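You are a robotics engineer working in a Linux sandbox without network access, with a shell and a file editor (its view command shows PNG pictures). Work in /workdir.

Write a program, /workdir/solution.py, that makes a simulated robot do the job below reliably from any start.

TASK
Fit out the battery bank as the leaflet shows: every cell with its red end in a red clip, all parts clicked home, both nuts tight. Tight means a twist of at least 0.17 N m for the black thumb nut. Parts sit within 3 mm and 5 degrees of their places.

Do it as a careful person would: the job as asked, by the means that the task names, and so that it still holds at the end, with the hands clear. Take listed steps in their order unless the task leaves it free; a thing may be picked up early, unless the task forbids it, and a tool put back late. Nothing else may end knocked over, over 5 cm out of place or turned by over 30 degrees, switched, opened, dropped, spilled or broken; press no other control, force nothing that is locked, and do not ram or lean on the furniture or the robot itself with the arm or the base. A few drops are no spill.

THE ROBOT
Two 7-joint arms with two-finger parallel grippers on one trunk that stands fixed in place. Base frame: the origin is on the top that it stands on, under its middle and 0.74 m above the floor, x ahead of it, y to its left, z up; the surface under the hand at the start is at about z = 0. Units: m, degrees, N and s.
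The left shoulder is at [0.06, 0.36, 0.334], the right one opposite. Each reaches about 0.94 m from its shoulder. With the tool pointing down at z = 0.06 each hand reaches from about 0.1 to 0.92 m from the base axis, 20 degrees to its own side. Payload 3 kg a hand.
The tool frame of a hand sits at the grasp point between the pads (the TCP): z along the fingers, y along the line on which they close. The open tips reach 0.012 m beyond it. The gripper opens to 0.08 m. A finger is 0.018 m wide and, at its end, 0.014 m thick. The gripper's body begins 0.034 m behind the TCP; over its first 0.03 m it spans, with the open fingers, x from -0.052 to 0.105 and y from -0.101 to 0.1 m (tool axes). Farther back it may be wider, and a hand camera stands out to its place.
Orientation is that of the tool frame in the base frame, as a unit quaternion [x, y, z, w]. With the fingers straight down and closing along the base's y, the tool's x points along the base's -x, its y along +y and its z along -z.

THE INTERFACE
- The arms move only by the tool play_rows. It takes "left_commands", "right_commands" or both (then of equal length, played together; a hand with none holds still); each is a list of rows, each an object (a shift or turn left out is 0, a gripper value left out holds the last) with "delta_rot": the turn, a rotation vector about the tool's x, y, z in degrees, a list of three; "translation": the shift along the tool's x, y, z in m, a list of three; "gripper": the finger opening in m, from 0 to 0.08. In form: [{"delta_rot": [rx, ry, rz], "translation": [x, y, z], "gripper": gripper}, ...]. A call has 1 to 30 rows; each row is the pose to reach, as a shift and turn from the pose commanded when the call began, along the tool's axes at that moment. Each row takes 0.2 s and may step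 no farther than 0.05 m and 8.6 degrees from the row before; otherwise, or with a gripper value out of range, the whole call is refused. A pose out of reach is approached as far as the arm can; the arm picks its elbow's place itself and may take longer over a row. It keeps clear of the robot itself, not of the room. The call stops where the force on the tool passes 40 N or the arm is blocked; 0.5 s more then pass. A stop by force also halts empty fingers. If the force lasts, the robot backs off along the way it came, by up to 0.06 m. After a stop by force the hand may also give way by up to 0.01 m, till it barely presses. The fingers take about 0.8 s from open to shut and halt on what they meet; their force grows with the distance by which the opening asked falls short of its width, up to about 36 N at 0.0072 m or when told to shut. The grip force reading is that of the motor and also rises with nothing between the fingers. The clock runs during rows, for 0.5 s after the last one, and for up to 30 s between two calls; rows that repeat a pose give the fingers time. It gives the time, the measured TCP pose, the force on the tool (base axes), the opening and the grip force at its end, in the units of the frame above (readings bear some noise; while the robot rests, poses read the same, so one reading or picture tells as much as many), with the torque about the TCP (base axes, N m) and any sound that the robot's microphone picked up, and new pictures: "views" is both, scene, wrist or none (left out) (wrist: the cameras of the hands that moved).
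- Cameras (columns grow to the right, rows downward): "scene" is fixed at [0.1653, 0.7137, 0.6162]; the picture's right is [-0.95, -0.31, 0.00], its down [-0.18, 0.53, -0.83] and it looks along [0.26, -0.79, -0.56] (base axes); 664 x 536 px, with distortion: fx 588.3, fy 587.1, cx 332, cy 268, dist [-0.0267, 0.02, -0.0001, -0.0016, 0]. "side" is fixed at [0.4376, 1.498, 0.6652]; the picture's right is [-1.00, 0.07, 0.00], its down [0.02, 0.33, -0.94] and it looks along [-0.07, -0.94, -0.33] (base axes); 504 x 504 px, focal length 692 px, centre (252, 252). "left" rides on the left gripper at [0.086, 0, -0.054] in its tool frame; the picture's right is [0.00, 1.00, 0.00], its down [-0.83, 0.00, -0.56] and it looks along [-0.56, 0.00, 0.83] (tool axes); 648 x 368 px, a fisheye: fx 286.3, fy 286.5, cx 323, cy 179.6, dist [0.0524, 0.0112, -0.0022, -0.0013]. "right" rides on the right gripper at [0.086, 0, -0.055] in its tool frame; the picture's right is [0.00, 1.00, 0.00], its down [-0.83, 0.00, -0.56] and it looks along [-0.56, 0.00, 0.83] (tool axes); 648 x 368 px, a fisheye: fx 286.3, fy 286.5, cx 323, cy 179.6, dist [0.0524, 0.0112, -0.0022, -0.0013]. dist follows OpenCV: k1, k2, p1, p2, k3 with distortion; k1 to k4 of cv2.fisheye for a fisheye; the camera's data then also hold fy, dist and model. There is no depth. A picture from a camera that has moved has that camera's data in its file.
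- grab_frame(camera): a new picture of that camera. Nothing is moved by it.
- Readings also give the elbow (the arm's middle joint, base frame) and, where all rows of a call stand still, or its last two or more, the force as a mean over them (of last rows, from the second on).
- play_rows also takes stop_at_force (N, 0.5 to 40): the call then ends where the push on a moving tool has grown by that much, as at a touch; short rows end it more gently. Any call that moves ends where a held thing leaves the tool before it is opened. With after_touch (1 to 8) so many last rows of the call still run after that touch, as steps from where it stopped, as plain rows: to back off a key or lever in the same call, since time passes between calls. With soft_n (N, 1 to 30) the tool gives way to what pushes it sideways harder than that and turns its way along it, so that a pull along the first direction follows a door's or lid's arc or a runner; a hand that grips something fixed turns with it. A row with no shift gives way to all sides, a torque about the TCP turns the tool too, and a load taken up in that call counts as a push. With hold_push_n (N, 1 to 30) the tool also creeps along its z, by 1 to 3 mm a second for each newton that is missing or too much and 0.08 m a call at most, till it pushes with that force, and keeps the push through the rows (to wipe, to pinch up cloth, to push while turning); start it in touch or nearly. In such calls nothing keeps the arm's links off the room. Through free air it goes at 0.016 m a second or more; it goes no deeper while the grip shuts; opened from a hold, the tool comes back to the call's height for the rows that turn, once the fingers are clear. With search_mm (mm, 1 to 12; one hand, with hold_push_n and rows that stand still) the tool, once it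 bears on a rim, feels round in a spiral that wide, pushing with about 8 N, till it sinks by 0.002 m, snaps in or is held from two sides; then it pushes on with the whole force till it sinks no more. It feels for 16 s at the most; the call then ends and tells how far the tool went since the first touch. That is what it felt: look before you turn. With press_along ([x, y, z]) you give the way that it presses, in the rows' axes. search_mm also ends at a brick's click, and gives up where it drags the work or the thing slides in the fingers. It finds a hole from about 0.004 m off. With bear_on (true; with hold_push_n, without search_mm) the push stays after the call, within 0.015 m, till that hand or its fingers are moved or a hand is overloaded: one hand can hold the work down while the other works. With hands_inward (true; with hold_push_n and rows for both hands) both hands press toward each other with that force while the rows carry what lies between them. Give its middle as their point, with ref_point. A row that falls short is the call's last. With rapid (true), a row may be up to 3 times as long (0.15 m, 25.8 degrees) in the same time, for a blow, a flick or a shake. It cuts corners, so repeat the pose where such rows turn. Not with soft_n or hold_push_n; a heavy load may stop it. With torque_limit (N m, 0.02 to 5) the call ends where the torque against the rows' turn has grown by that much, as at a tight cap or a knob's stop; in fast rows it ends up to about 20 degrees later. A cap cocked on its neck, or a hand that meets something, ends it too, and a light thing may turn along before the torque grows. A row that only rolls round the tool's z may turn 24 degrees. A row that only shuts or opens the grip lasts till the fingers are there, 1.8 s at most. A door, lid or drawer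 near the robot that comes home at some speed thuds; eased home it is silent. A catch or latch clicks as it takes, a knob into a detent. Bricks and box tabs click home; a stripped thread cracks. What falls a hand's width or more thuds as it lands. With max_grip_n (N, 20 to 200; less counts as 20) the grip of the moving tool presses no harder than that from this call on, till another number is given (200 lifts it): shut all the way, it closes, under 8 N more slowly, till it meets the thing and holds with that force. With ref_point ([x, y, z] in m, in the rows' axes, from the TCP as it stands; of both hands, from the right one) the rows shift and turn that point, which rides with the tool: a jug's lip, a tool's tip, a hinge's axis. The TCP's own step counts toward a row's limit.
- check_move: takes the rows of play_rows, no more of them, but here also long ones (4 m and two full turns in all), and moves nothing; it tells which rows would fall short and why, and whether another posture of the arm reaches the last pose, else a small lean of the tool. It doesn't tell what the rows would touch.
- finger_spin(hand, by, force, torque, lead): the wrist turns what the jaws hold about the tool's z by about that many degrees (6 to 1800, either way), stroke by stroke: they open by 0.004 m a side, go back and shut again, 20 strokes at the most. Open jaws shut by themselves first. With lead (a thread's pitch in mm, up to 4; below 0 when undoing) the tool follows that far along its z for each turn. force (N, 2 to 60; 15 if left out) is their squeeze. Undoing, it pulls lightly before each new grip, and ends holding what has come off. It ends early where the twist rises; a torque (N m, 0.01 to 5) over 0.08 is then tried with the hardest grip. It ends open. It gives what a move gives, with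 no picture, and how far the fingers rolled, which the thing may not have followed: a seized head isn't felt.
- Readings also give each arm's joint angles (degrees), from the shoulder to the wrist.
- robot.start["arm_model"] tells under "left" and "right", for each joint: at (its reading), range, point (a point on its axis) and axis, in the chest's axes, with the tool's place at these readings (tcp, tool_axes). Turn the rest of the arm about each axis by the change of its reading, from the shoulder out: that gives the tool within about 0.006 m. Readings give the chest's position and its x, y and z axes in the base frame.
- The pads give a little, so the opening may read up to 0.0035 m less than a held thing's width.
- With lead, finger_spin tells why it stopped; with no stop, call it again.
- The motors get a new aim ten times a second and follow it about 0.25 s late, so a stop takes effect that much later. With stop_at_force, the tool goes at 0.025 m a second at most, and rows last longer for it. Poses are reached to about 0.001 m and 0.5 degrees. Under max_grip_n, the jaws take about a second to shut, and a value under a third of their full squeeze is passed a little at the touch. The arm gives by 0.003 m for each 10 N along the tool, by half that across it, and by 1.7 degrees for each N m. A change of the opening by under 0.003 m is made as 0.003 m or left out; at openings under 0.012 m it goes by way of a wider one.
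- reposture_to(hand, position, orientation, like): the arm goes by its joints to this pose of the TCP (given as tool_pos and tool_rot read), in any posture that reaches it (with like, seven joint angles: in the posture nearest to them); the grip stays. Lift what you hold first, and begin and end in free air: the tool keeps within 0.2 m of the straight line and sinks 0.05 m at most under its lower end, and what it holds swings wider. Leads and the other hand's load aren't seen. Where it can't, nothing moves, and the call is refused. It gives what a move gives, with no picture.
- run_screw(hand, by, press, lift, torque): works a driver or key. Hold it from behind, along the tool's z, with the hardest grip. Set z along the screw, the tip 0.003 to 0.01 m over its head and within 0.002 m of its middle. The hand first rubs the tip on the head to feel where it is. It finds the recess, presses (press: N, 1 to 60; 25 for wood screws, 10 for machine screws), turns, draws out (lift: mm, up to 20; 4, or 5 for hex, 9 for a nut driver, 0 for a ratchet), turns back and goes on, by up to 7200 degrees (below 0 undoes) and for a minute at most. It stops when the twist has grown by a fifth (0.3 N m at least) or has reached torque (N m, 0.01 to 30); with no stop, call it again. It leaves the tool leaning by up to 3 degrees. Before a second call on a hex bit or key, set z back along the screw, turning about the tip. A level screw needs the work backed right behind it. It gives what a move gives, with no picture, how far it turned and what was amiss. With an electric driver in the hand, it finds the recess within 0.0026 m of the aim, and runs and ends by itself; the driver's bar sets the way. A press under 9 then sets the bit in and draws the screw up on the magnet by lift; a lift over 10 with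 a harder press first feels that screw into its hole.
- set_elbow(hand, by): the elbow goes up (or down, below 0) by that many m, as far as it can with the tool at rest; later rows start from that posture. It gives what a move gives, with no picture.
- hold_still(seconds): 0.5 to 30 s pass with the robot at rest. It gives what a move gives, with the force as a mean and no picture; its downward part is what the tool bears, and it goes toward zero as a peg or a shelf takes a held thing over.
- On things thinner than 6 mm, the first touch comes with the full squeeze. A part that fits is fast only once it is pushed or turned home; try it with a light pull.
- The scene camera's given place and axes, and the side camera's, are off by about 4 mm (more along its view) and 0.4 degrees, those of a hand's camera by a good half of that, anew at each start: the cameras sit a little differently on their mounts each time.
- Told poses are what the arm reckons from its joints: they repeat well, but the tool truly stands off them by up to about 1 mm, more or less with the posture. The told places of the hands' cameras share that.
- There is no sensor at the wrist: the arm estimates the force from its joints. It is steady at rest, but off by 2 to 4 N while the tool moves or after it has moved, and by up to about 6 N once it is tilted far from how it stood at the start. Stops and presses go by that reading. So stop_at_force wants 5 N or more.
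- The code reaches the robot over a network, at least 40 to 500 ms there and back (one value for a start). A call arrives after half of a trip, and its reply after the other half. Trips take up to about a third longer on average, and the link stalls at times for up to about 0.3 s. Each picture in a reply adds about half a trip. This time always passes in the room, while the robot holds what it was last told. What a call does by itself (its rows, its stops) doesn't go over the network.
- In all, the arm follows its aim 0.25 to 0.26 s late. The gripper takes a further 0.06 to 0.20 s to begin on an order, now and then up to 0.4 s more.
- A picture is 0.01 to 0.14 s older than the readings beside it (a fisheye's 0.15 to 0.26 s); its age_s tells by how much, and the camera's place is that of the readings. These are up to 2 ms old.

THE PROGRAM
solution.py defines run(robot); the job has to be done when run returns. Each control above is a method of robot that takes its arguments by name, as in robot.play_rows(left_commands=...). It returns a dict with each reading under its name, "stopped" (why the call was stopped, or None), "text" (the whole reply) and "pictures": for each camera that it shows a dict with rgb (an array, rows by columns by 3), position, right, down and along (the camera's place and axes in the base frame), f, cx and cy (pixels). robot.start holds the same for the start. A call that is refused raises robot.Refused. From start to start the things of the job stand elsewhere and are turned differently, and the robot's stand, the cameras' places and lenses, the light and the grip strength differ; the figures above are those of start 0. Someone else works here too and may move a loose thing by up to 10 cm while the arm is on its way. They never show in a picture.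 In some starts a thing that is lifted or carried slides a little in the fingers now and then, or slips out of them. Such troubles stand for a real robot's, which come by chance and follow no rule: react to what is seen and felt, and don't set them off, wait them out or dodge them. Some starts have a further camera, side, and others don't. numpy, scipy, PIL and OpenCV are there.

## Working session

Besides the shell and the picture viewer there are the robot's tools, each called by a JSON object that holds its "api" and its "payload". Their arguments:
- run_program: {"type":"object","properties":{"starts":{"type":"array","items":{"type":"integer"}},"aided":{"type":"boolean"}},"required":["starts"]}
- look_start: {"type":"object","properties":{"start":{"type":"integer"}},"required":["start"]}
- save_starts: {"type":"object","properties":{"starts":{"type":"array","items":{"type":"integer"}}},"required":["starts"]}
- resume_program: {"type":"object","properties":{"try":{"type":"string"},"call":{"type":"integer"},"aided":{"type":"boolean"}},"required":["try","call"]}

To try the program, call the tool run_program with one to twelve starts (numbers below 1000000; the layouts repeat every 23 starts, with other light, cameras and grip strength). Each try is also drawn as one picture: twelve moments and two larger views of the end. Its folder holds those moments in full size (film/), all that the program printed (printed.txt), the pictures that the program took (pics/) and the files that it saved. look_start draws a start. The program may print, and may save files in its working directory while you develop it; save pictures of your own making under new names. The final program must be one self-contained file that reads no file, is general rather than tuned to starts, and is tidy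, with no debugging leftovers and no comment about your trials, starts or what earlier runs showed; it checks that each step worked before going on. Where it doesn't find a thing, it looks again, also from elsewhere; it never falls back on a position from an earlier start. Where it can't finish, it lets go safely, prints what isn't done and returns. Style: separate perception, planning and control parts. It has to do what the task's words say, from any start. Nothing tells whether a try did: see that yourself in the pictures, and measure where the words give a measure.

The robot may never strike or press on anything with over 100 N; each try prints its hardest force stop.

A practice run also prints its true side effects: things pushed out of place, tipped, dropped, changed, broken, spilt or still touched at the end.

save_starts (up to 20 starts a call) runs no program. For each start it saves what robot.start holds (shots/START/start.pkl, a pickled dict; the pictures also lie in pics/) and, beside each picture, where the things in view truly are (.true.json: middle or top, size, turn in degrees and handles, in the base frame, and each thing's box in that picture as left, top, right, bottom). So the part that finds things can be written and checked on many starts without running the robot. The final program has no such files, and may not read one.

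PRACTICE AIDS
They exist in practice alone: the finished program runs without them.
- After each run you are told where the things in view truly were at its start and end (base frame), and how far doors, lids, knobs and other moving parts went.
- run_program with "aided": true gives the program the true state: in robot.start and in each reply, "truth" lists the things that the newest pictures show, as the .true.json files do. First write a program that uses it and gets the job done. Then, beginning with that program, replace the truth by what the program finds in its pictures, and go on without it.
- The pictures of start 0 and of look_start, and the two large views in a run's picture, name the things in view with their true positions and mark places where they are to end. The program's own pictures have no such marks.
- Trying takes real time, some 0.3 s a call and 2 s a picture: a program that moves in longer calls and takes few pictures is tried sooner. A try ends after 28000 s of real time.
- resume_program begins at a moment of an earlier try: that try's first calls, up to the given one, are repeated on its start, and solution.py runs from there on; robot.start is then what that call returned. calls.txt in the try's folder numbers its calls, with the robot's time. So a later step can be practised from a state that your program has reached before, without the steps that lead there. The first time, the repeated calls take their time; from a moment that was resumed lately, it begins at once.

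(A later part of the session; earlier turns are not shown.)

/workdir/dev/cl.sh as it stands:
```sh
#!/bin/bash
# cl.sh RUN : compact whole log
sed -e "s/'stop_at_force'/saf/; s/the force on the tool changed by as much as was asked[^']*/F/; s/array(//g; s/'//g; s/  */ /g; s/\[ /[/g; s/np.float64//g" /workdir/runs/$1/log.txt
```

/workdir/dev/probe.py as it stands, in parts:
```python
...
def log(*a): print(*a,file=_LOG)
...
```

```bash
cd /workdir; dev/cl.sh 030_start31 | awk '/=== step 7 /{f=1} /=== step 9 /{f=0} f' | grep -v " repo .*\] *$" | sed -e 's/the force on the tool passed its limit at/LIM/; s/(the readings are from//' | cut -c1-210 | head -150
```

```text
=== step 7 nut call 207 t 403
inspect nut [274.3 -228. 7.8] -> nut [273.6 -229.3 10.1] cr 1.03 lead 107 flat 1 6.2s view 215
plan nut 2 None 6.7s
inspect nut [189.3 -319.1 9.7] -> nut [189.6 -319.3 10.1] cr 1.08 lead 193 flat 1 2.9s view 217
plan nut 214 [(r, 24, 40, 0), (r, 24, 34, 0)] 0.4s
 #218 436 play r {grip: 39.6} p [227.4 -308.5 93.8] f [-0.3 0.8 1.8] w 39.7 [0 34 -35 116 58 46 -16] 
last look nut view 221 [-0. -0.5 0. ] q 0.86 
 #222 442 play r {saf: 8, n: 6, d: [-0.1, -0.2, 50.1])} p [189.2 -319.1 14.7] f [0.3 1.2 0.9] w 39.7 [-6 40 -24 120 35 28 24] 
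 #223 443 play r {grip: 0.0} p [189.1 -319.1 14.5] f [0.2 1.2 0.8] w 22.9 [-6 40 -24 120 35 28 24] 
 #224 445 play r {n: 7, d: [0.4, -0. , -50. ])} p [189. -319.2 64.2] f [1.2 0.8 -1.3] w 22.9 [-2 33 -29 122 30 32 27] 
plan nut 1 [(r, 24, None, False), (r, 24, 34, 0)] 0.1s
held nut view 227 [0.4 0. -0.6 -0.1 2.3 -0. ] q 0.60 0.4s
 #228 453 play r {saf: 8, n: 3, d: [-0. , -0.1, 22.7])} p [-0.8 -94.2 83.1] f [1. 0.1 0.6] w 22.9 [92 41 -86 167 83 42 -101] 
 #229 455 play r {saf: 8, n: 14, d: [1. , -0.1, 24.8])} p [-0.2 -94.3 72.5] f [0. 0.3 0.4] w 22.9 [88 40 -81 166 86 41 -103] {stopped: F}
 #230 456 play r {grip: 33.6} p [-0.2 -94.2 72.5] f [-0.4 0.3 0.3] w 33.9 [88 40 -81 166 86 41 -103] 
 #231 458 play r {n: 6, d: [-1.7, 0.1, -40. ])} p [-0.4 -94.5 112.8] f [0. -0.1 -0.6] w 33.9 [101 44 -97 169 76 46 -96] 
 #232 460 play r {grip: 31.6} p [-0.3 -94.4 112.6] f [0. 0.1 -0.6] w 30.7 [101 44 -97 169 76 46 -96] 
 #234 463 play r {saf: 8, n: 4, d: [-0.2, 0.2, 35. ])} p [0.3 -93.8 68.5] f [-0.2 0. 0.7] w 30.7 [88 42 -79 165 84 42 -86] 
 #235 465 play r {grip: 0.0} p [0.3 -94. 68.5] f [0.9 -1.5 0.9] w 23.2 [87 42 -79 165 84 42 -86] 
 #236 466 play r {grip: 31.6} p [0.3 -94. 68.5] f [0.3 0.5 1.1] w 31.3 [87 42 -79 165 84 42 -86] 
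 #237 468 play r {n: 4, d: [0.3, 0.1, 0. ])} p [-0.2 -93.4 68.6] f [0.6 -1.1 -0.1] w 31.3 [87 40 -79 166 84 39 -116] 
 #238 476 fing r {by: 140.0} p [0. -94.3 68.3] f [-0.1 -0.3 0.7] w 37.7 [84 32 -78 166 78 32 26] {fingers rolled: 140.0, strokes: 2}
 #239 479 play r {n: 14, d: [0.3, -0.1, -0.2])} p [-0.7 -94. 68.4] f [1. 0.1 0.3] w 37.7 [76 15 -74 168 64 16 -76] 
 #240 488 fing r {by: 140.0} p [0.2 -93.4 69. ] f [-0.6 0.3 -0.2] w 37.1 [81 23 -77 167 72 24 59] {fingers rolled: 140.0, strokes: 2}
 #241 491 play r {n: 12, d: [-0.6, 0.1, 0.5])} p [0.5 -93.5 68. ] f [1.2 -0.6 0.4] w 37.1 [67 7 -69 170 48 10 -20] 
 #242 496 fing r {by: 140.0} p [-0.2 -93.7 69.8] f [0.2 1.5 0.2] w 22.9 [75 11 -76 169 55 13 10] {stopped: LIM 40 N  , fingers rolled: 31.0, strokes: 1}
 #243 497 play r {grip: 31.6} p [-0.2 -93.8 69.8] f [1.3 1. -0.9] w 31.9 [75 11 -76 169 55 13 10] 
 #244 499 play r {n: 4, d: [0. , 0.1, -35. ])} p [-0.3 -93. 104.7] f [2. 0.5 0.5] w 31.9 [105 24 -104 170 58 28 10] 
TROUBLE the right hand was stopped in turning the nut 
 #247 505 play r {saf: 8, n: 4, d: [0.2, -0.2, 34.6])} p [-0.3 -93.5 68.9] f [0.9 -0.1 1.3] w 31.9 [88 43 -80 166 85 42 4] 
 #248 506 play r {grip: 0.0} p [-0.1 -93.6 68.6] f [1.6 0. 1.1] w 23.2 [88 43 -79 166 85 42 4] 
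 #249 508 play r {grip: 31.6} p [-0.1 -93.6 68.6] f [1.1 -0.1 1.2] w 31.3 [88 43 -79 166 85 42 4] 
 #250 511 play r {n: 15, d: [-0.4, -0. , 0.1])} p [0.1 -94.3 69.2] f [1.7 -0.9 0.7] w 31.3 [85 34 -79 166 79 35 -115] 
 #251 519 fing r {by: 140.0} p [0.1 -93.9 68.7] f [-0.7 -0.4 -1.1] w 37.4 [84 30 -78 166 77 30 27] {fingers rolled: 140.0, strokes: 2}
 #252 523 play r {n: 13, d: [-0.1, -0.1, 0.2])} p [0. -94.4 68.2] f [-0.7 0.9 0.9] w 37.4 [75 14 -74 168 61 16 -64] 
 #253 531 fing r {by: 140.0} p [-0.1 -94.3 67.7] f [0.4 1.3 0. ] w 36.0 [80 23 -76 167 73 24 69] {fingers rolled: 140.0, strokes: 2}
 #254 535 play r {n: 14, d: [0.3, -0.2, -0.8])} p [0.5 -93.7 69. ] f [-0.2 0.2 0.3] w 36.0 [69 6 -73 171 42 10 -15] 
 #255 542 fing r {by: 140.0} p [0.2 -93.9 68.6] f [0.3 0.2 -1.4] w 37.7 [80 22 -77 167 72 23 104] {fingers rolled: 140.0, strokes: 2}
 #256 546 play r {n: 13, d: [-0.2, 0. , 0.1])} p [1. -93.8 68.6] f [1.1 -1. 0.9] w 37.7 [67 6 -70 171 42 9 25] 
 #257 549 fing r {by: 110.0} p [0.1 -94.5 68.6] f [2. -0.5 -0.8] w 22.9 [69 7 -72 171 44 10 35] {stopped: LIM 40 N  , fingers rolled: 11.0, strokes: 1}
 #258 550 play r {grip: 31.6} p [0.1 -94.5 68.6] f [1.1 0.3 0.7] w 31.9 [69 7 -72 171 44 10 35] 
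 #259 552 play r {n: 4, d: [-0.1, -0.1, -35. ])} p [-0.2 -94.4 103.5] f [0.6 0.6 -1.7] w 31.9 [107 21 -107 171 53 25 30] 
TROUBLE the right hand was stopped in turning the nut 
 #263 560 play r {saf: 8, n: 4, d: [-0.3, -0.4, 34.2])} p [-0.1 -94.5 68.7] f [-1.3 0.2 1.9] w 31.9 [88 44 -79 166 85 43 20] 
 #264 561 play r {grip: 0.0} p [0. -94.4 68.8] f [-0.4 0. 1.3] w 23.2 [88 44 -79 166 85 43 20] 
 #265 562 play r {grip: 31.6} p [-0.8 -93.6 68.9] f [-0.7 -0.2 1.8] w 31.3 [88 44 -79 166 85 42 20] 
 #266 566 play r {n: 18, d: [-0.4, 0.8, 0.4])} p [0.7 -94.1 69.1] f [0.3 0. -0.9] w 31.3 [85 33 -79 166 79 33 -119] 
 #267 574 fing r {by: 140.0} p [-0.6 -93.6 68.7] f [-1. -0.1 1.1] w 37.4 [84 30 -78 166 77 30 22] {fingers rolled: 140.0, strokes: 2}
 #268 577 play r {n: 12, d: [-0.4, 0.6, 0.2])} p [-0.3 -93.7 68.9] f [0.9 1.4 1. ] w 37.4 [76 14 -75 168 61 16 -63] 
 #269 585 fing r {by: 140.0} p [0.5 -93.5 68.4] f [1.4 -0.7 -0.9] w 37.4 [82 24 -77 167 73 25 69] {fingers rolled: 140.0, strokes: 2}
 #270 589 play r {n: 14, d: [-0.7, -0. , -0.1])} p [0. -94.6 68.1] f [-0.4 0. -0.5] w 37.4 [68 7 -71 171 44 10 -17] 
 #271 597 fing r {by: 140.0} p [-0.4 -94. 69. ] f [1.1 -0.8 1. ] w 36.0 [81 22 -77 167 71 23 105] {fingers rolled: 140.0, strokes: 2}
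 #272 600 play r {n: 12, d: [0.4, 0. , 0.5])} p [-0.4 -93.6 68.1] f [1.6 0.7 -0.5] w 36.0 [68 8 -70 171 46 10 32] 
 #273 615 fing r {by: 100.0} p [-0.1 -93.9 67.6] f [0.3 -0.1 -0.8] w 36.0 [72 12 -72 169 56 14 65] {fingers rolled: 100.0, strokes: 2}
 #274 616 play r {n: 5, d: [-0. , 0.1, -0.9])} p [0.5 -93.9 69.2] f [-0.7 0.4 0.7] w 36.0 [66 6 -70 171 40 8 36] 
 #275 620 fing r {by: 100.0} p [0. -95. 70.2] f [0.7 -0.4 -0.2] w 22.9 [70 5 -76 172 35 8 51] {stopped: LIM 40 N  , fingers rolled: 11.0, strokes: 1}
 #276 621 play r {grip: 31.6} p [-0.1 -95. 70.1] f [-0.3 0.1 0.6] w 31.9 [70 5 -76 172 35 8 51] 
 #277 623 play r {n: 4, d: [-0.1, 0. , -35. ])} p [-0.1 -94.8 105.3] f [0.7 0.9 -0.6] w 31.9 [110 20 -111 171 50 24 41] 
TROUBLE the right hand was stopped in turning the nut 
 #282 631 play r {saf: 8, n: 4, d: [-0.2, -0. , 34.7])} p [-0.2 -94.3 68.4] f [0.5 -0.5 0.6] w 31.9 [88 43 -79 166 85 42 34] 
 #283 632 play r {grip: 0.0} p [0. -94.3 68.5] f [0.7 -0.4 0.8] w 23.2 [88 43 -79 166 85 42 34] 
 #284 634 play r {grip: 31.6} p [0. -94.3 68.5] f [0.5 -0.5 0.7] w 31.3 [88 43 -79 166 85 42 34] 
 #285 638 play r {n: 19, d: [0.3, -0.1, 0. ])} p [0.3 -93.9 69. ] f [0.2 -0.2 -1.1] w 31.3 [85 32 -79 166 78 32 -114] 
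 #286 646 fing r {by: 140.0} p [0. -94.1 68.5] f [-0.3 0.8 0.9] w 37.7 [83 29 -78 166 77 29 26] {fingers rolled: 140.0, strokes: 2}
 #287 649 play r {n: 12, d: [0.1, -0. , 0. ])} p [-0.4 -93.9 68.4] f [0.8 -0.8 0.6] w 37.7 [75 14 -74 168 59 16 -58] 
 #288 658 fing r {by: 140.0} p [0.4 -93.5 69. ] f [0. -0.7 1. ] w 37.4 [82 24 -78 167 73 26 74] {fingers rolled: 140.0, strokes: 2}
 #289 661 play r {n: 14, d: [-0.6, 0.1, 0.5])} p [-0.4 -94.4 68.2] f [0.4 1. 0.3] w 37.4 [68 7 -71 171 45 10 -12] 
 #290 675 fing r {by: 140.0} p [0.1 -94.2 68.5] f [0.1 1.4 6.9] w 22.9 [67 7 -70 171 44 9 2] {stopped: LIM 40 N  , fingers rolled: 130.0, strokes: 3}
 #291 677 play r {grip: 31.6} p [0.1 -94.3 68.5] f [1.1 0.9 0.1] w 31.6 [67 7 -70 171 44 9 2] 
 #292 678 play r {n: 4, d: [-0.3, 0.1, -35. ])} p [-0.1 -93.6 103.2] f [0.7 0.6 -0.9] w 31.6 [107 20 -107 171 53 24 -2] 
TROUBLE the right hand was stopped in turning the nut 
 #295 684 play r {saf: 8, n: 4, d: [-0.3, -0.3, 34.8])} p [0.2 -94.7 68.4] f [0. 0.1 0.1] w 31.6 [87 43 -80 165 84 42 -11] 
 #296 685 play r {grip: 0.0} p [0.3 -94.6 68.2] f [1.9 0.8 1.3] w 23.2 [87 43 -79 165 84 42 -11] 
 #297 687 play r {grip: 31.6} p [0.3 -94.6 68.2] f [0.2 -0.3 1.7] w 31.3 [87 43 -79 165 84 42 -11] 
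 #298 690 play r {n: 14, d: [0.7, 0. , -0.3])} p [-0.7 -93.5 68.8] f [0.6 -0.2 -0.1] w 31.3 [86 36 -79 166 82 35 -115] 
 #299 699 fing r {by: 140.0} p [0.2 -93.7 68.6] f [1.1 0.1 -0.3] w 36.0 [84 30 -78 166 78 30 27] {fingers rolled: 140.0, strokes: 2}
 #300 702 play r {n: 13, d: [-0.3, -0.2, 0.1])} p [-0.9 -94.4 68.8] f [0.4 -0.3 -0.5] w 36.0 [76 14 -75 168 62 16 -65] 
 #301 710 fing r {by: 140.0} p [0.4 -93.2 69.5] f [-0.2 -0.4 0.4] w 37.4 [82 24 -78 167 73 25 69] {fingers rolled: 140.0, strokes: 2}
 #302 714 play r {n: 13, d: [-0.8, 0.2, 1. ])} p [0. -93.9 67.8] f [-0.1 -0.6 0.8] w 37.4 [68 8 -70 170 47 10 -14] 
 #303 718 fing r {by: 140.0} p [-0.2 -93.8 67.7] f [-2.4 -0.1 4.4] w 22.9 [70 10 -71 170 52 12 5] {stopped: LIM 40 N  , fingers rolled: 21.0, strokes: 1}
 #304 720 play r {grip: 31.6} p [-0.2 -93.8 67.7] f [0.4 0.9 0.5] w 31.9 [70 10 -71 170 52 12 5] 
 #305 721 play r {n: 4, d: [0.1, 0. , -35. ])} p [-0.1 -93.6 102.4] f [0.5 -1. -0.5] w 31.9 [106 21 -105 171 55 25 4] 
TROUBLE the right hand was stopped in turning the nut 
 #308 728 play r {saf: 8, n: 4, d: [-0. , 0.2, 35. ])} p [0.3 -93.2 68.1] f [1. 0.1 1.2] w 31.9 [88 43 -79 166 85 42 -26] 
 #309 729 play r {grip: 0.0} p [-0.2 -93.6 68.1] f [-1. -1.6 1.2] w 23.2 [88 43 -79 166 85 42 -26] 
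 #310 730 play r {grip: 31.6} p [-0.2 -93.6 68.1] f [0.9 0. 1.2] w 31.3 [88 43 -79 166 85 42 -26] 
 #311 734 play r {n: 12, d: [-0.4, -0.1, -0.4])} p [0.6 -93.7 68.7] f [0.4 -0.3 0.7] w 31.3 [86 37 -79 166 82 37 -115] 
 #312 742 fing r {by: 140.0} p [0.3 -93.5 69.2] f [0.2 0. -0.2] w 37.4 [85 31 -79 166 78 31 27] {fingers rolled: 140.0, strokes: 2}
 #313 745 play r {n: 13, d: [-0.5, -0.3, 0.7])} p [-0.5 -93.4 68.3] f [1.5 0.2 -0.6] w 37.4 [77 16 -75 168 65 17 -66] 
 #314 754 fing r {by: 140.0} p [0.2 -93.5 68.1] f [0.5 0.9 0.9] w 36.2 [80 22 -76 167 72 23 70] {fingers rolled: 140.0, strokes: 2}
 #315 757 play r {n: 13, d: [-0.5, 0.2, -0.4])} p [0.6 -94.2 68.9] f [-0.4 1.3 0.3] w 36.2 [68 6 -71 171 41 9 -9] 
 #316 760 fing r {by: 140.0} p [0.5 -94.4 69.7] f [-0.2 -0.3 1. ] w 23.5 [68 5 -73 172 37 8 -7] {stopped: LIM 40 N  }
 #317 761 play r {grip: 31.6} p [0.5 -94.4 69.7] f [-0.4 0.3 1. ] w 31.3 [68 5 -73 172 38 8 -7] 
 #318 762 play r {n: 4, d: [-0.2, -0.1, -35. ])} p [0.4 -94.2 104.1] f [0.2 -1.8 -0.8] w 31.3 [109 20 -109 171 52 24 -16] 
TROUBLE the right hand was stopped in turning the nut 
 #322 770 play r {saf: 8, n: 4, d: [-0.1, 0.4, 34.8])} p [0.4 -93.5 68.2] f [0.1 0.3 0.3] w 31.3 [88 43 -79 165 84 42 -40] 
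 #323 772 play r {grip: 0.0} p [0.1 -93.8 68.2] f [-0.5 -1.7 1.8] w 22.9 [88 43 -79 165 84 42 -40] 
 #324 773 play r {grip: 31.6} p [0.2 -93.6 68.1] f [0.4 0. 0.9] w 31.9 [88 43 -79 165 84 42 -40] 
 #325 776 play r {n: 10, d: [0. , -0.4, -0.4])} p [0. -94.6 68.4] f [1.3 0.6 -1.4] w 31.9 [86 38 -79 166 83 37 -116] 
 #326 803 fing r {by: 140.0} p [0.2 -94.7 68.5] f [1.4 0.4 0. ] w 36.5 [82 25 -77 167 74 25 3] {fingers rolled: 140.0, strokes: 5}
 #327 806 play r {n: 9, d: [0.8, 0. , 0. ])} p [0.1 -93.5 68.4] f [0. 0.5 0.3] w 36.5 [74 13 -73 169 59 14 -59] 
 #328 815 fing r {by: 140.0} p [-0.2 -94. 68.3] f [0.5 0.5 0.5] w 36.2 [79 19 -76 167 69 20 75] {fingers rolled: 140.0, strokes: 2}
 #329 818 play r {n: 10, d: [0.2, 0.1, -0.2])} p [0.4 -93.8 68.2] f [0.7 0. -0.9] w 36.2 [67 7 -70 171 43 10 13] 
 #330 822 fing r {by: 120.0} p [0. -94.9 68.5] f [0.9 -0.2 3.2] w 22.9 [67 7 -71 171 42 9 38] {stopped: LIM 40 N  , fingers rolled: 21.0, strokes: 1}
 #331 823 play r {grip: 31.6} p [0. -94.9 68.5] f [1.2 -0.6 1.7] w 31.9 [67 7 -71 171 42 9 38] 
 #332 825 play r {n: 4, d: [-0.1, -0. , -35. ])} p [-0.3 -95.2 103.7] f [1.6 0.3 -0.4] w 31.9 [108 20 -108 171 53 24 32] 
TROUBLE the right hand was stopped in turning the nut 
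 #335 832 play r {saf: 8, n: 4, d: [-0.2, 0. , 34.8])} p [0.2 -94. 68.4] f [0.6 0.9 1. ] w 31.9 [88 44 -79 165 85 44 50] 
 #336 834 play r {grip: 0.0} p [0.2 -93.9 68.5] f [0.2 2. 1.3] w 22.9 [88 44 -79 165 85 44 50] 
 #337 834 play r {grip: 31.6} p [0.2 -93.9 68.4] f [0.5 1. 0.9] w 31.9 [88 44 -79 165 85 44 50] 
 #338 840 play r {n: 22, d: [-0.2, -0.2, -0.1])} p [0. -94.3 69.3] f [1.7 -0.8 0.5] w 31.9 [85 32 -79 166 80 32 -120] 
 #339 850 fing r {by: 140.0} p [-0.3 -95.2 69.3] f [1.9 0.7 0.3] w 37.1 [80 22 -77 167 71 22 25] {fingers rolled: 140.0, strokes: 2}
 #340 852 play r {n: 9, d: [1.2, 0.3, 0.8])} p [-0.1 -94.4 68.6] f [0.5 0.2 0.3] w 37.1 [70 9 -71 170 51 11 -32] 
 #341 866 fing r {by: 140.0} p [-0.1 -94.1 68.1] f [1.6 -0.6 -0.6] w 36.8 [69 9 -70 170 51 11 -23] {stopped: the twist at the wrist rose to the torque asked for, fingers rolled: 41.0, strokes: 2}
 #342 867 play r {grip: 31.6} p [0.2 -94. 68. ] f [1.7 -0.6 -0.5] w 31.9 [69 9 -70 170 51 11 -23] 
 #343 869 play r {n: 4, d: [-0.1, 0. , -35. ])} p [0.2 -93.8 103.6] f [1. -0.8 -0.7] w 31.9 [106 22 -106 171 55 25 -24] 
confirm nut view 344 True [0.6 -0.1 0.6 0.4 0.7 -0.1] q 0.59 
=== step 8 nut call 344 t 869
inspect nut [273.6 -229.3 10.1] -> nut [273.3 -229.5 10.1] cr 1.07 lead 184 flat 1 1.4s view 347
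plan nut 6 None 7.2s
any pick None 0.0s
touches 0.012 24 1.1s
plan nut 368 [(r, 24, 40, 0), (r, 24, 34, 0)] 0.6s
drag (right, (29.0), (0.0), [112., -63., -129., 95., -28., 64., 28.]), [-9.4, -107.6, 0. ])) 1.8s
 #348 886 play r {grip: 0.0} p [232.5 -258.3 83.8] f [2. 0.2 0.1] w 0.0 [111 -33 -139 130 29 13 45] 
 #352 check every row is in reach
last look nut view 353 [0.4 -0.2 -0. ] q 0.83 
 #354 896 play r {saf: 7, n: 6, d: [1.4, 1.4, 45.1])} p [281.9 -218. 38.6] f [1.5 -1.2 3.9] w 0.0 [111 -63 -128 95 -30 65 30] 
 #355 898 play r {saf: 6, n: 7, d: [-4.5, -3.5, 10.1])} p [281.8 -218.9 32.4] f [1. 0.6 4.2] w 0.0 [111 -64 -128 95 -30 65 30] {stopped: F}
 #356 904 play r {saf: 25, n: 27, d: [-37.2, -62.7, -33. ])} p [274.1 -298.3 30.1] f [-0.9 1.8 2.7] w 0.0 [110 -67 -129 84 -30 71 23] 
 #357 907 play r {saf: 25, n: 14, d: [-13.2, -21.5, -12.7])} p [272.1 -326.4 30.3] f [1.3 0.9 3.5] w 0.0 [110 -69 -130 80 -31 74 20] 
 #358 909 play r {n: 6, d: [0.7, 0.7, -51.9])} p [280.6 -349.3 77. ] f [0.6 0.5 1.4] w 0.0 [111 -67 -128 74 -29 81 19] 
inspect nut [263.8 -337. 10.1] -> None 3.7s view 364
inspect nut [262.3 -257.1 16.4] -> nut [265.4 -253.3 10.1] cr 1.10 lead 208 flat 1 1.5s view 366
plan nut 52 [(r, 24, 40, 15), (r, 24, 34, 15)] 0.1s
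 #367 923 play r {grip: 39.6} p [289.2 -280.4 127.6] f [2.1 0.9 1.7] w 40.0 [83 -76 -103 112 -74 52 -45] 
last look nut view 370 [-0. -0.3 -0.1] q 0.72 
 #371 929 play r {saf: 8, n: 6, d: [13.7, 0.1, 48.1])} p [264.6 -255.8 15.6] f [1.2 0.6 2.9] w 40.0 [92 -81 -111 104 -70 63 -76] 
 #372 931 play r {grip: 0.0} p [264.5 -255.7 15.6] f [0.7 -0.3 1.4] w 22.6 [92 -81 -112 104 -70 62 -76] 
 #373 933 play r {n: 7, d: [-12.5, -0.1, -48.4])} p [264.9 -256. 66. ] f [1.9 -0.7 0. ] w 22.6 [90 -77 -107 107 -67 66 -76] 
plan nut 1 [(r, 24, None, False), (r, 24, 34, 15)] 0.1s
held nut view 376 [1.5 -0.1 -0.9 0.1 2. -0. ] q 0.65 0.7s
 #377 940 play r {saf: 8, n: 3, d: [4.4, 0.1, 22. ])} p [0.8 94.4 84.4] f [0.4 -1.3 -0.2] w 22.6 [106 -67 -95 157 -79 84 -161] 
 #378 942 play r {saf: 8, n: 14, d: [7.3, 0.1, 23.8])} p [1.2 95.7 73.8] f [3.9 2.9 -0.1] w 22.6 [107 -67 -97 156 -81 82 -161] {stopped: F}
 #379 943 play r {grip: 33.6} p [0.6 94.9 73.6] f [2.4 0. -1.1] w 33.6 [106 -67 -97 156 -81 82 -161] 
 #380 945 play r {n: 6, d: [-11.7, 0. , -38.3])} p [0.3 94.8 113.6] f [1. -0.5 -1.5] w 33.6 [103 -66 -89 157 -74 85 -163] 
 #382 950 play l {grip: 31.6} p [24.3 708.2 490.8] f [0.4 0.8 -2. ] w 31.9 [1 -45 -1 135 0 90 -44] 
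 #385 957 play l {saf: 8, n: 4, d: [0.3, 0.3, 34.8])} p [0.3 94.6 69.2] f [1.7 1.9 -1.4] w 31.9 [65 42 0 97 0 41 -40] 
 #386 958 play l {grip: 0.0} p [0.3 94.7 68.9] f [1.9 1.2 -1. ] w 23.5 [65 42 0 97 0 40 -39] 
 #387 959 play l {grip: 31.6} p [0.2 94.7 68.9] f [1.4 0.9 -1. ] w 31.3 [65 42 0 97 0 40 -39] 
```

```bash
cd /workdir; python - <<'EOF'
import glob,re
for f in sorted(glob.glob('runs/0[23][06789]_start*/log.txt')):
    if f<'runs/026': continue
    step=None; out={}
    for l in open(f):
        m=re.match(r'=== step (\d+)',l)
        if m: step=int(m[1])
        if ' fing ' in l:
            r=re.search(r"'fingers rolled': ([\d.]+)",l); s=re.search(r"'strokes': (\d+)",l); q=re.findall(r'\[([^\]]*)\]',l)[2].split()
            out.setdefault(step,[]).append((float(r[1]) if r else 0,int(s[1]) if s else 0,l.split()[3],'T' if 'torque asked' in l else 'F' if 'limit' in l else 'x' if 'stopped' in l else '',q))
        if l.startswith('confirm nut'): out.setdefault(step,[]).append(l.split('[')[1].split()[2])
    for k,v in out.items():
        z=[x for x in v if isinstance(x,str)]; v=[x for x in v if not isinstance(x,str)]
        if v: print(f[5:16],k,''.join(sorted({x[2] for x in v})),int(sum(x[0] for x in v)),'q4',v[-1][4][3],'q6',v[-1][4][5],'z',z,' '.join('%d/%d%s'%(x[0],x[1],x[3]) for x in v[-4:]), 'odd:',[(i,x[1]) for i,x in enumerate(v[:-1]) if x[1]>2])
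EOF
```

```text
026_start48 7 l 2182 q4 51 q6 64 z ['0.2'] 140/2 140/2 140/2 82/3T odd: []
026_start48 8 l 2182 q4 111 q6 40 z ['0.2'] 140/2 140/2 140/2 82/3T odd: []
026_start56 7 r 2153 q4 170 q6 54 z ['0.6'] 80/2 60/2 60/2 103/3T odd: []
026_start56 8 l 2183 q4 87 q6 49 z ['0.5'] 140/2 140/2 140/2 83/4T odd: []
026_start78 7 r 2161 q4 166 q6 9 z ['-0.1'] 140/2 140/2 140/2 61/3T odd: []
026_start78 8 l 2163 q4 63 q6 58 z ['-0.1'] 140/2 140/2 140/2 63/3T odd: []
027_start27 7 l 2392 q4 69 q6 55 z ['-0.2'] 140/2 140/2 140/3 12/2T odd: [(16, 3)]
027_start27 8 l 2182 q4 117 q6 36 z ['0.3'] 140/2 140/2 140/2 82/4T odd: []
027_start36 7 l 2183 q4 119 q6 35 z ['-0.1'] 140/2 140/2 140/2 83/3T odd: []
027_start36 8 r 2957 q4 135 q6 28 z ['0.1'] 140/2 140/2 140/2 17/2T odd: [(17, 3)]
027_start40 7 r 2163 q4 159 q6 33 z ['0.5'] 140/2 140/2 140/2 63/3T odd: []
027_start40 8 l 2183 q4 63 q6 59 z ['-0.1'] 140/2 140/2 140/2 83/3T odd: []
027_start79 7 r 3487 q4 170 q6 30 z ['0.6'] 120/4 140/2 120/4 17/2T odd: [(2, 3), (4, 3), (6, 3), (7, 3), (10, 3), (13, 3), (15, 3), (19, 3), (20, 3), (21, 3), (22, 3), (24, 3), (25, 4), (26, 4), (28, 4)]
027_start79 8 l 2450 q4 88 q6 48 z ['0.2'] 140/2 140/2 140/5 70/4T odd: [(16, 5)]
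028_start38 7 r 2202 q4 149 q6 20 z ['0.3'] 140/2 140/2 140/2 102/4T odd: []
028_start38 8 r 2241 q4 118 q6 38 z ['0.'] 140/2 140/2 140/3 1/2T odd: [(15, 3)]
028_start45 7 l 2214 q4 120 q6 33 z ['0.6'] 140/2 140/2 140/2 114/4T odd: []
028_start45 8 r 2182 q4 136 q6 24 z ['0.3'] 140/2 140/2 140/2 82/3T odd: []
028_start50 7 l 2183 q4 68 q6 57 z ['0.'] 140/2 140/2 140/2 83/3T odd: []
028_start50 8 l 2262 q4 118 q6 32 z ['-0.'] 140/2 140/2 140/2 22/2T odd: []
028_start57 7 r 2468 q4 149 q6 20 z ['0.2'] 140/2 140/2 140/3 88/4T odd: [(16, 3)]
028_start57 8 r 2183 q4 119 q6 32 z ['0.1'] 140/2 140/2 140/2 83/3T odd: []
029_start39 7 l 2183 q4 119 q6 36 z ['0.'] 140/2 140/2 140/2 83/3T odd: []
029_start39 8 r 2241 q4 135 q6 29 z ['0.2'] 140/2 140/2 140/2 1/2T odd: []
029_start42 7 l 2182 q4 119 q6 36 z ['0.3'] 140/2 140/2 140/2 82/3T odd: []
029_start42 8 l 2182 q4 150 q6 19 z ['-0.'] 140/2 140/2 140/2 82/4T odd: []
029_start44 7 r 2322 q4 168 q6 19 z ['0.2'] 140/2 140/2 140/2 82/4T odd: []
029_start44 8 l 2183 q4 95 q6 45 z ['-0.'] 140/2 140/2 140/2 83/4T odd: []
029_start73 7 l 2608 q4 68 q6 56 z ['0.7'] 140/2 140/2 140/2 88/4T odd: []
029_start73 8 l 2182 q4 117 q6 35 z ['0.5'] 140/2 140/2 140/2 82/3T odd: []
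030_start24 7 l 2242 q4 120 q6 31 z ['0.5'] 140/2 140/2 140/2 2/2T odd: []
030_start24 8 r 2583 q4 136 q6 26 z ['0.5'] 140/2 140/2 140/2 63/3T odd: []
030_start30 7 l 2185 q4 68 q6 56 z ['0.1'] 140/2 140/2 140/2 85/3T odd: []
030_start30 8 l 2182 q4 117 q6 36 z ['0.2'] 140/2 140/2 140/2 82/3T odd: []
030_start31 7 r 2746 q4 170 q6 11 z ['0.6'] 140/2 21/1F 140/2 41/2T odd: [(14, 3), (21, 5)]
030_start31 8 l 2441 q4 97 q6 42 z ['-0.1'] 140/2 140/2 140/3 61/4T odd: [(16, 3)]
030_start41 7 r 2182 q4 150 q6 17 z ['0.3'] 140/2 140/2 140/2 82/4T odd: []
030_start41 8 r 2183 q4 120 q6 32 z ['0.1'] 140/2 140/2 140/2 83/4T odd: []
```

```bash
cd /workdir; for r in 027_start79 029_start44; do dev/cl.sh $r | awk '/=== step 7 /{f=1} /=== step 8 /{f=0} f' | grep -E "saf: 8, n: 4|fing|n: [0-9]+, d" | awk '{k=($3=="fing")?"F":($0~/saf/)?"\nIN":"p"; n=split($0,a,"["); split(a[n],b," "); printf "%s%s/%s ",k,b[4],b[6]}'; echo; done; dev/cl.sh 030_start24 | grep -B3 -A2 "passed its limit" | cut -c1-150; dev/cl.sh 030_start31 | grep -B8 -A2 -E "TROUBLE the left hand got" | cut -c1-190;  dev/cl.sh 030_start31 | grep -v fing | grep -B4 -A2 "passed its limit" | cut -c1-150
```

```text
IN137/15 p139/21 
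IN172/52 
IN171/51 p173/54 
IN172/50 
IN171/50 p/ 
IN171/49 p174/53 
IN170/50 p170/50 F170/36 p170/29 F170/31 p171/22 F171/19 p174/34 
IN170/36 p170/29 F170/31 p171/22 F171/19 p174/33 
IN170/36 p170/29 F170/31 p171/23 F170/28 p171/22 F170/27 p171/22 F171/24 p174/35 
IN170/36 p170/27 F170/31 p171/24 F170/26 p171/23 F171/25 p174/35 
IN170/36 p170/27 F170/31 p171/21 F171/26 p174/35 
IN170/36 p170/28 F170/31 p171/22 F170/26 p174/35 
IN170/36 p171/26 F170/31 p171/23 F170/26 p171/22 F171/24 p174/39 
IN170/44 p170/40 F170/28 p171/24 F170/27 p171/23 F170/26 p171/21 F171/24 p174/35 
IN170/44 p170/41 F170/32 p171/25 F170/29 p173/38 
IN170/36 p171/24 F171/22 p171/22 F172/17 p174/35 
IN170/36 p170/30 F170/29 p171/22 F171/18 p174/34 
IN170/35 p170/30 F170/30 p173/38 

IN149/11 p153/17 
IN167/46 
IN166/44 p168/49 
IN165/46 p166/41 F166/37 p167/22 F166/32 p168/17 F166/32 p168/15 F166/32 p169/14 F166/33 p169/13 F166/32 p169/13 F166/32 p169/14 F166/32 p169/13 F166/33 p169/12 F166/32 p169/13 F166/32 p169/14 F166/33 p169/14 F166/32 p169/13 F166/32 p169/12 F166/32 p169/13 F166/32 p169/12 F168/19 p170/29 
last look isolator link view 105 [-1.3 -0. 0.2] q 0.41 
 #106 225 play r {saf: 7, n: 5, d: [-32.7, -5.2, 21.6])} p [-127.8 -380.4 30.8] f [-1.1 -1. 0.3] w 0.0 
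 #107 227 play r {saf: 6, n: 6, d: [-1.9, -0.3, 10.3])} p [-128.2 -380.4 29.2] f [0. -0.7 0.7] w 0.0 {stopped: F}
 #108 229 play r {saf: 25, n: 26, d: [13.6, 74.7, 3. ])} p [-128.3 -381.8 29.4] f [0.1 0.4 2.1] w 0.2 {stopped: the force on the tool passed its limit
KNOCK []
 #109 232 play r {saf: 25, n: 26, d: [14.7, 73.2, 2.8])} p [-125.3 -392.5 29. ] f [-1.7 -0.3 1.1] w 0.0 {stopped: the force on the tool passed its lim
KNOCK []
 #110 235 play r {saf: 25, n: 23, d: [13.1, 62.3, 2.1])} p [-121.3 -401.4 29. ] f [-0.4 0.3 0.4] w 0.0 {stopped: the force on the tool passed its limi
KNOCK []
 #111 240 play r {saf: 25, n: 21, d: [10.6, 52.8, 2.7])} p [-102.8 -450.4 28.6] f [-4.8 3.4 10.4] w 0.2 
inspect cell [161.6 164.5 18.9] -> cell [164.6 164.7 10.5] cr 1.22 lead 1245 flat 1 1.2s view 138
plan cell 668 [(l, 21, 28, 15), (l, 21, 24, 0)] 1.1s
 #139 286 play l {grip: 27.7} p [146.3 151.2 102.9] f [-0.5 0.3 -1.3] w 27.3 
 #140 288 repo l p [191.7 64.4 357. ] f [1.5 -3.9 1.3] w 27.3 [70 30 -18 96 19 5 17] 
 #141 291 repo l p [150.6 172. 67.5] f [1.2 1.2 -0.4] w 27.3 [75 45 -23 104 22 23 104] 
last look cell view 142 [-0.2 0.9 0.1] q 0.80 
 #143 294 play l {saf: 8, n: 6, d: [-0.4, 0.1, 50. ])} p [160.6 167.6 26.4] f [0. -0.1 -0.3] w 27.3 {stopped: F}
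 #144 296 play l {n: 4, d: [0.3, 0.1, -42.5])} p [150.4 171.5 67.8] f [-0.8 1.1 -1.1] w 27.3 
TROUBLE the left hand got no hold of the cell 
 #145 297 repo l p [163.1 167.4 98.9] f [-0.1 0.4 -2.5] w 27.3 [70 41 -21 102 24 27 107] 
inspect cell [164.6 164.7 10.5] -> cell [163.6 164.6 10.5] cr 1.11 lead 1086 flat 1 1.2s view 146
 #444 1257 play r {saf: 6, n: 7, d: [-1.7, -0.5, 11.4])} p [-144.1 -118.6 40.8] f [0. 0. 1.] w 0.0 {stopped: F}
 #445 1263 play r {saf: 25, n: 27, d: [29.4, 74.3, 4.1])} p [-151.6 -196. 40.6] f [1. 6.3 14.9] w 0.0 
 #446 1267 play r {saf: 25, n: 27, d: [28.7, 72.2, 2. ])} p [-155.7 -228.9 40.7] f [-1.2 1. 10.3] w 0.0 {stopped: F}
KNOCK []
 #447 1270 play r {saf: 25, n: 27, d: [31.4, 73.5, 3.8])} p [-154.4 -244.5 40.5] f [-1.5 2. 4.1] w 0.9 {stopped: the force on the tool passed its limi
KNOCK []
 #448 1276 play r {saf: 25, n: 26, d: [28.9, 74.5, 3.8])} p [-162.3 -323.9 40.7] f [1.6 5.9 13.2] w 0.0 
```

```bash
cd /workdir; dev/cl.sh 030_start41 | grep -v " repo .*\] *$" | grep -B10 -A14 "TROUBLE the cell has slipped" | cut -c1-190;  dev/cl.sh 030_start31 | awk '/=== step 9 /{f=1} /=== step 10 /{f=0} f' | grep -v " repo .*\] *$" | cut -c1-160 | head -50
```

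```text
confirm cell view 134 True [0.3 0.3 0.7 0.1 0. 0.7] q 0.73 
=== step 4 cell call 134 t 278
inspect cell [-202.8 59.7 11.2] -> cell [-201.6 59.1 10.6] cr 1.17 lead 1241 flat 1 1.2s view 137
plan cell 884 [(l, 21, 37, 15), (l, 21, 24, 15)] 1.5s
 #138 286 play l {grip: 37.2} p [-153.2 12.1 86.7] f [0.4 0.8 1.4] w 36.7 
last look cell view 145 [0.3 0.7 0.1] q 0.82 
 #146 305 play l {saf: 8, n: 6, d: [-13.4, 0.3, 48.6])} p [-202.7 60.3 17.5] f [-0.7 1.8 1.8] w 36.7 
 #147 306 play l {grip: 0.0} p [-202.8 60.3 17.5] f [-0.9 1.8 1.7] w 19.9 
 #148 308 play l {n: 7, d: [12.6, 0.4, -48.4])} p [-203.4 61.2 45.6] f [-0.8 1.1 0.6] w 0.0 {stopped: the held thing left the tool; the commanded pose is now the measured o}
plan cell 1 [(l, 21, None, False), (l, 21, 24, 15)] 0.0s
TROUBLE the cell has slipped out of the left hand 
 #152 321 play l {grip: 0.0} p [-0.3 38.7 75.7] f [-0.8 2.2 1.1] w 0.0 
inspect cell [166.7 176.2 17.3] -> cell [169.6 179.1 10.6] cr 1.14 lead 1154 flat 1 1.0s view 160
plan cell 1338 [(l, 21, 31, 0), (l, 21, 24, 0)] 1.5s
 #161 336 play l {grip: 31.2} p [192.2 184.7 91.4] f [-0.4 1.8 -0.9] w 31.1 
last look cell view 164 [-0.3 1. 0.1] q 0.76 
 #165 344 play l {saf: 8, n: 6, d: [-1. , 0.6, 50.1])} p [168.7 180.4 18.1] f [-0.4 1.3 1.1] w 31.1 
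 #166 345 play l {grip: 0.0} p [168.6 180.4 18.2] f [-0.5 1.4 1.3] w 19.9 
 #167 347 play l {n: 7, d: [0.1, -0.2, -50. ])} p [169.1 180. 68.8] f [-1. 2.6 -0.5] w 19.9 
plan cell 1 [(l, 21, None, False), (l, 21, 24, 0)] 0.0s
held cell view 171 [0.1 -0. 0.2 -0. -1.3 0.5] q 0.56 0.6s
 #172 356 play l {saf: 8, n: 3, d: [-0.3, 0.5, 24.8])} p [1. 39.8 51.8] f [-0.5 2.3 0.6] w 19.9 
 #173 360 play l {saf: 24, n: 16, d: [-0.7, -0.1, 27.7])} p [0.3 38.4 36.2] f [-1. -1.8 1.2] w 19.9 {stopped: F, heard: snap}
 #174 361 play l {grip: 23.7} p [0.5 39.2 35.9] f [-0.4 1.6 0.4] w 23.8 
 #175 363 play l {n: 6, d: [0.9, -0.1, -40. ])} p [0.4 39.7 75.7] f [0.3 1.2 1.1] w 23.8 
=== step 9 black relay call 426 t 1213
inspect black relay [-152.4 -119.4 14. ] -> black relay [-152.8 -118.9 13.9] cr 0.98 lead 197 flat 1 7.2s view 437
plan black relay 436 None 4.1s
any pick None 0.6s
touches 0.012 24 1.6s
plan black relay 584 [(r, 28, 44, 0), (l, 28, None, False)] 2.5s
drag (right, (4.0), (0.0), [-21., 10., -4., 167., 155., 1., 28.]), [-18.5, -211.2, 0. ])) 4.2s
 #438 1247 play r {grip: 0.0} p [-137.6 -133.9 130.5] f [0.3 0.9 3.4] w 0.0 
 #441 check every row is in reach
last look black relay view 442 [-0.6 0.8 0. ] q 0.65 
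 #443 1255 play r {saf: 7, n: 5, d: [-28.5, 13.3, 20.7])} p [-143.6 -119.1 46. ] f [2.3 1.7 -0.3] w 0.0 
 #444 1257 play r {saf: 6, n: 7, d: [-1.7, -0.5, 11.4])} p [-144.1 -118.6 40.8] f [0. 0. 1.] w 0.0 {stopped: F}
 #445 1263 play r {saf: 25, n: 27, d: [29.4, 74.3, 4.1])} p [-151.6 -196. 40.6] f [1. 6.3 14.9] w 0.0 
 #446 1267 play r {saf: 25, n: 27, d: [28.7, 72.2, 2. ])} p [-155.7 -228.9 40.7] f [-1.2 1. 10.3] w 0.0 {stopped: F}
KNOCK []
 #447 1270 play r {saf: 25, n: 27, d: [31.4, 73.5, 3.8])} p [-154.4 -244.5 40.5] f [-1.5 2. 4.1] w 0.9 {stopped: the force on the tool passed its limit at 40 N 
KNOCK []
 #448 1276 play r {saf: 25, n: 26, d: [28.9, 74.5, 3.8])} p [-162.3 -323.9 40.7] f [1.6 5.9 13.2] w 0.0 
 #449 1278 play r {saf: 25, n: 8, d: [2.1, 5.3, 0.1])} p [-162.4 -330. 40.7] f [1.8 4.8 12. ] w 0.0 
 #450 1280 play r {n: 6, d: [28.9, -13.3, -28. ])} p [-131.9 -330.4 68.3] f [-0.5 -1.2 0.3] w 0.0 
inspect black relay [-171.4 -330.2 13.9] -> black relay [-173. -331.9 13.9] cr 1.12 lead 156 flat 1 7.1s view 456
plan black relay 584 [(r, 28, 44, 0), (l, 28, None, False)] 2.7s
 #457 1299 play r {grip: 44.0} p [-134. -364. 93.6] f [-0.2 0.9 1.3] w 44.1 
last look black relay view 459 [-0.6 0.2 -0.2] q 0.78 
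 #460 1305 play r {saf: 8, n: 6, d: [-0.9, -0.9, 50.6])} p [-174. -331.6 26.1] f [0.6 1.8 0.4] w 44.1 
 #461 1306 play r {grip: 0.0} p [-174.1 -331.6 26. ] f [0.5 1.7 0.5] w 27.3 
 #462 1308 play r {n: 7, d: [-0.3, -0.1, -50. ])} p [-174.3 -332. 76.4] f [1.7 0.3 0.3] w 27.3 
plan black relay 1 [(r, 28, None, False), (l, 28, None, False)] 2.6s
held black relay view 465 [-0.7 -0. 0.1 -0. 0.7 0.1] q 0.38 1.8s
 #466 1319 play l {grip: 39.0} p [24.1 707.6 491. ] f [-1.8 -0.3 -1.6] w 38.9 
last look black relay view 469 [1. 0.4 1. ] q 0.58 
 #470 1328 play l {saf: 8, n: 6, d: [-0.6, 0.6, 48.7])} p [107.9 174.6 199.6] f [-0.1 -1.6 -1.9] w 38.9 
 #471 1329 play l {grip: 0.0} p [108. 174.7 199.5] f [0.4 -2.2 -2.6] w 27.3 
 #472 1331 play r {grip: 39.0} p [107.2 141.9 194.2] f [1.4 1.5 5.7] w 39.4 
 #473 1333 play r {n: 6, d: [-0.1, 0.1, -49.6])} p [107.3 96.3 213.4] f [1.9 3. 6.9] w 39.4 
plan black relay 1 [(l, 28, None, False), (r, 28, None, False)] 0.7s
 #475 REFUSED reposture_to left it found no way there; nothing moved [44. 23. 4. 119. 115. 43. 36.]
held black relay view 478 [-2.1 -0.4 0.9 -0.1 6.7 0.1] q 0.77 0.6s
last look black relay view 480 [-0.6 0.2 -0.2] q 0.59 
 #481 1348 play r {saf: 8, n: 6, d: [-0.3, -0.7, 50.7])} p [107. 142.8 195.2] f [1. 0.2 6.5] w 39.4 
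 #482 1350 play r {grip: 0.0} p [107.3 142.8 195.4] f [1.4 0.2 6.7] w 27.5 
 #483 1351 play l {grip: 39.0} p [107.1 175. 198.8] f [-0.6 -2.5 -3.3] w 39.1 
 #484 1353 play l {n: 6, d: [-0.1, 0.1, -50. ])} p [106.7 220.9 217.6] f [-0.4 -1.5 -3.3] w 39.1 
plan black relay 1 [(r, 28, None, False), (r, 28, 38, 0)] 0.0s
held black relay view 489 [-2. -0.2 -0.3 -0.1 7.7 0. ] q 0.61 0.8s
plan black relay 1 [(r, 28, None, False), (r, 28, 38, 8)] 0.0s
held black relay view 492 [-0.8 -0. 0.2 -0.1 1.2 -0. ] q 0.75 0.7s
socket [0. -0.6 0. ]
 #493 1370 play r {saf: 8, n: 3, d: [3.5, 0.5, 26.9])} p [32.8 -136.4 63.3] f [-0.2 1.2 0.1] w 27.3 
 #494 1374 play r {saf: 24, n: 15, d: [3.9, 0.1, 25.1])} p [32. -136.3 50.8] f [0. 0.4 1.1] w 27.3 {stopped: F, heard: snap}
```

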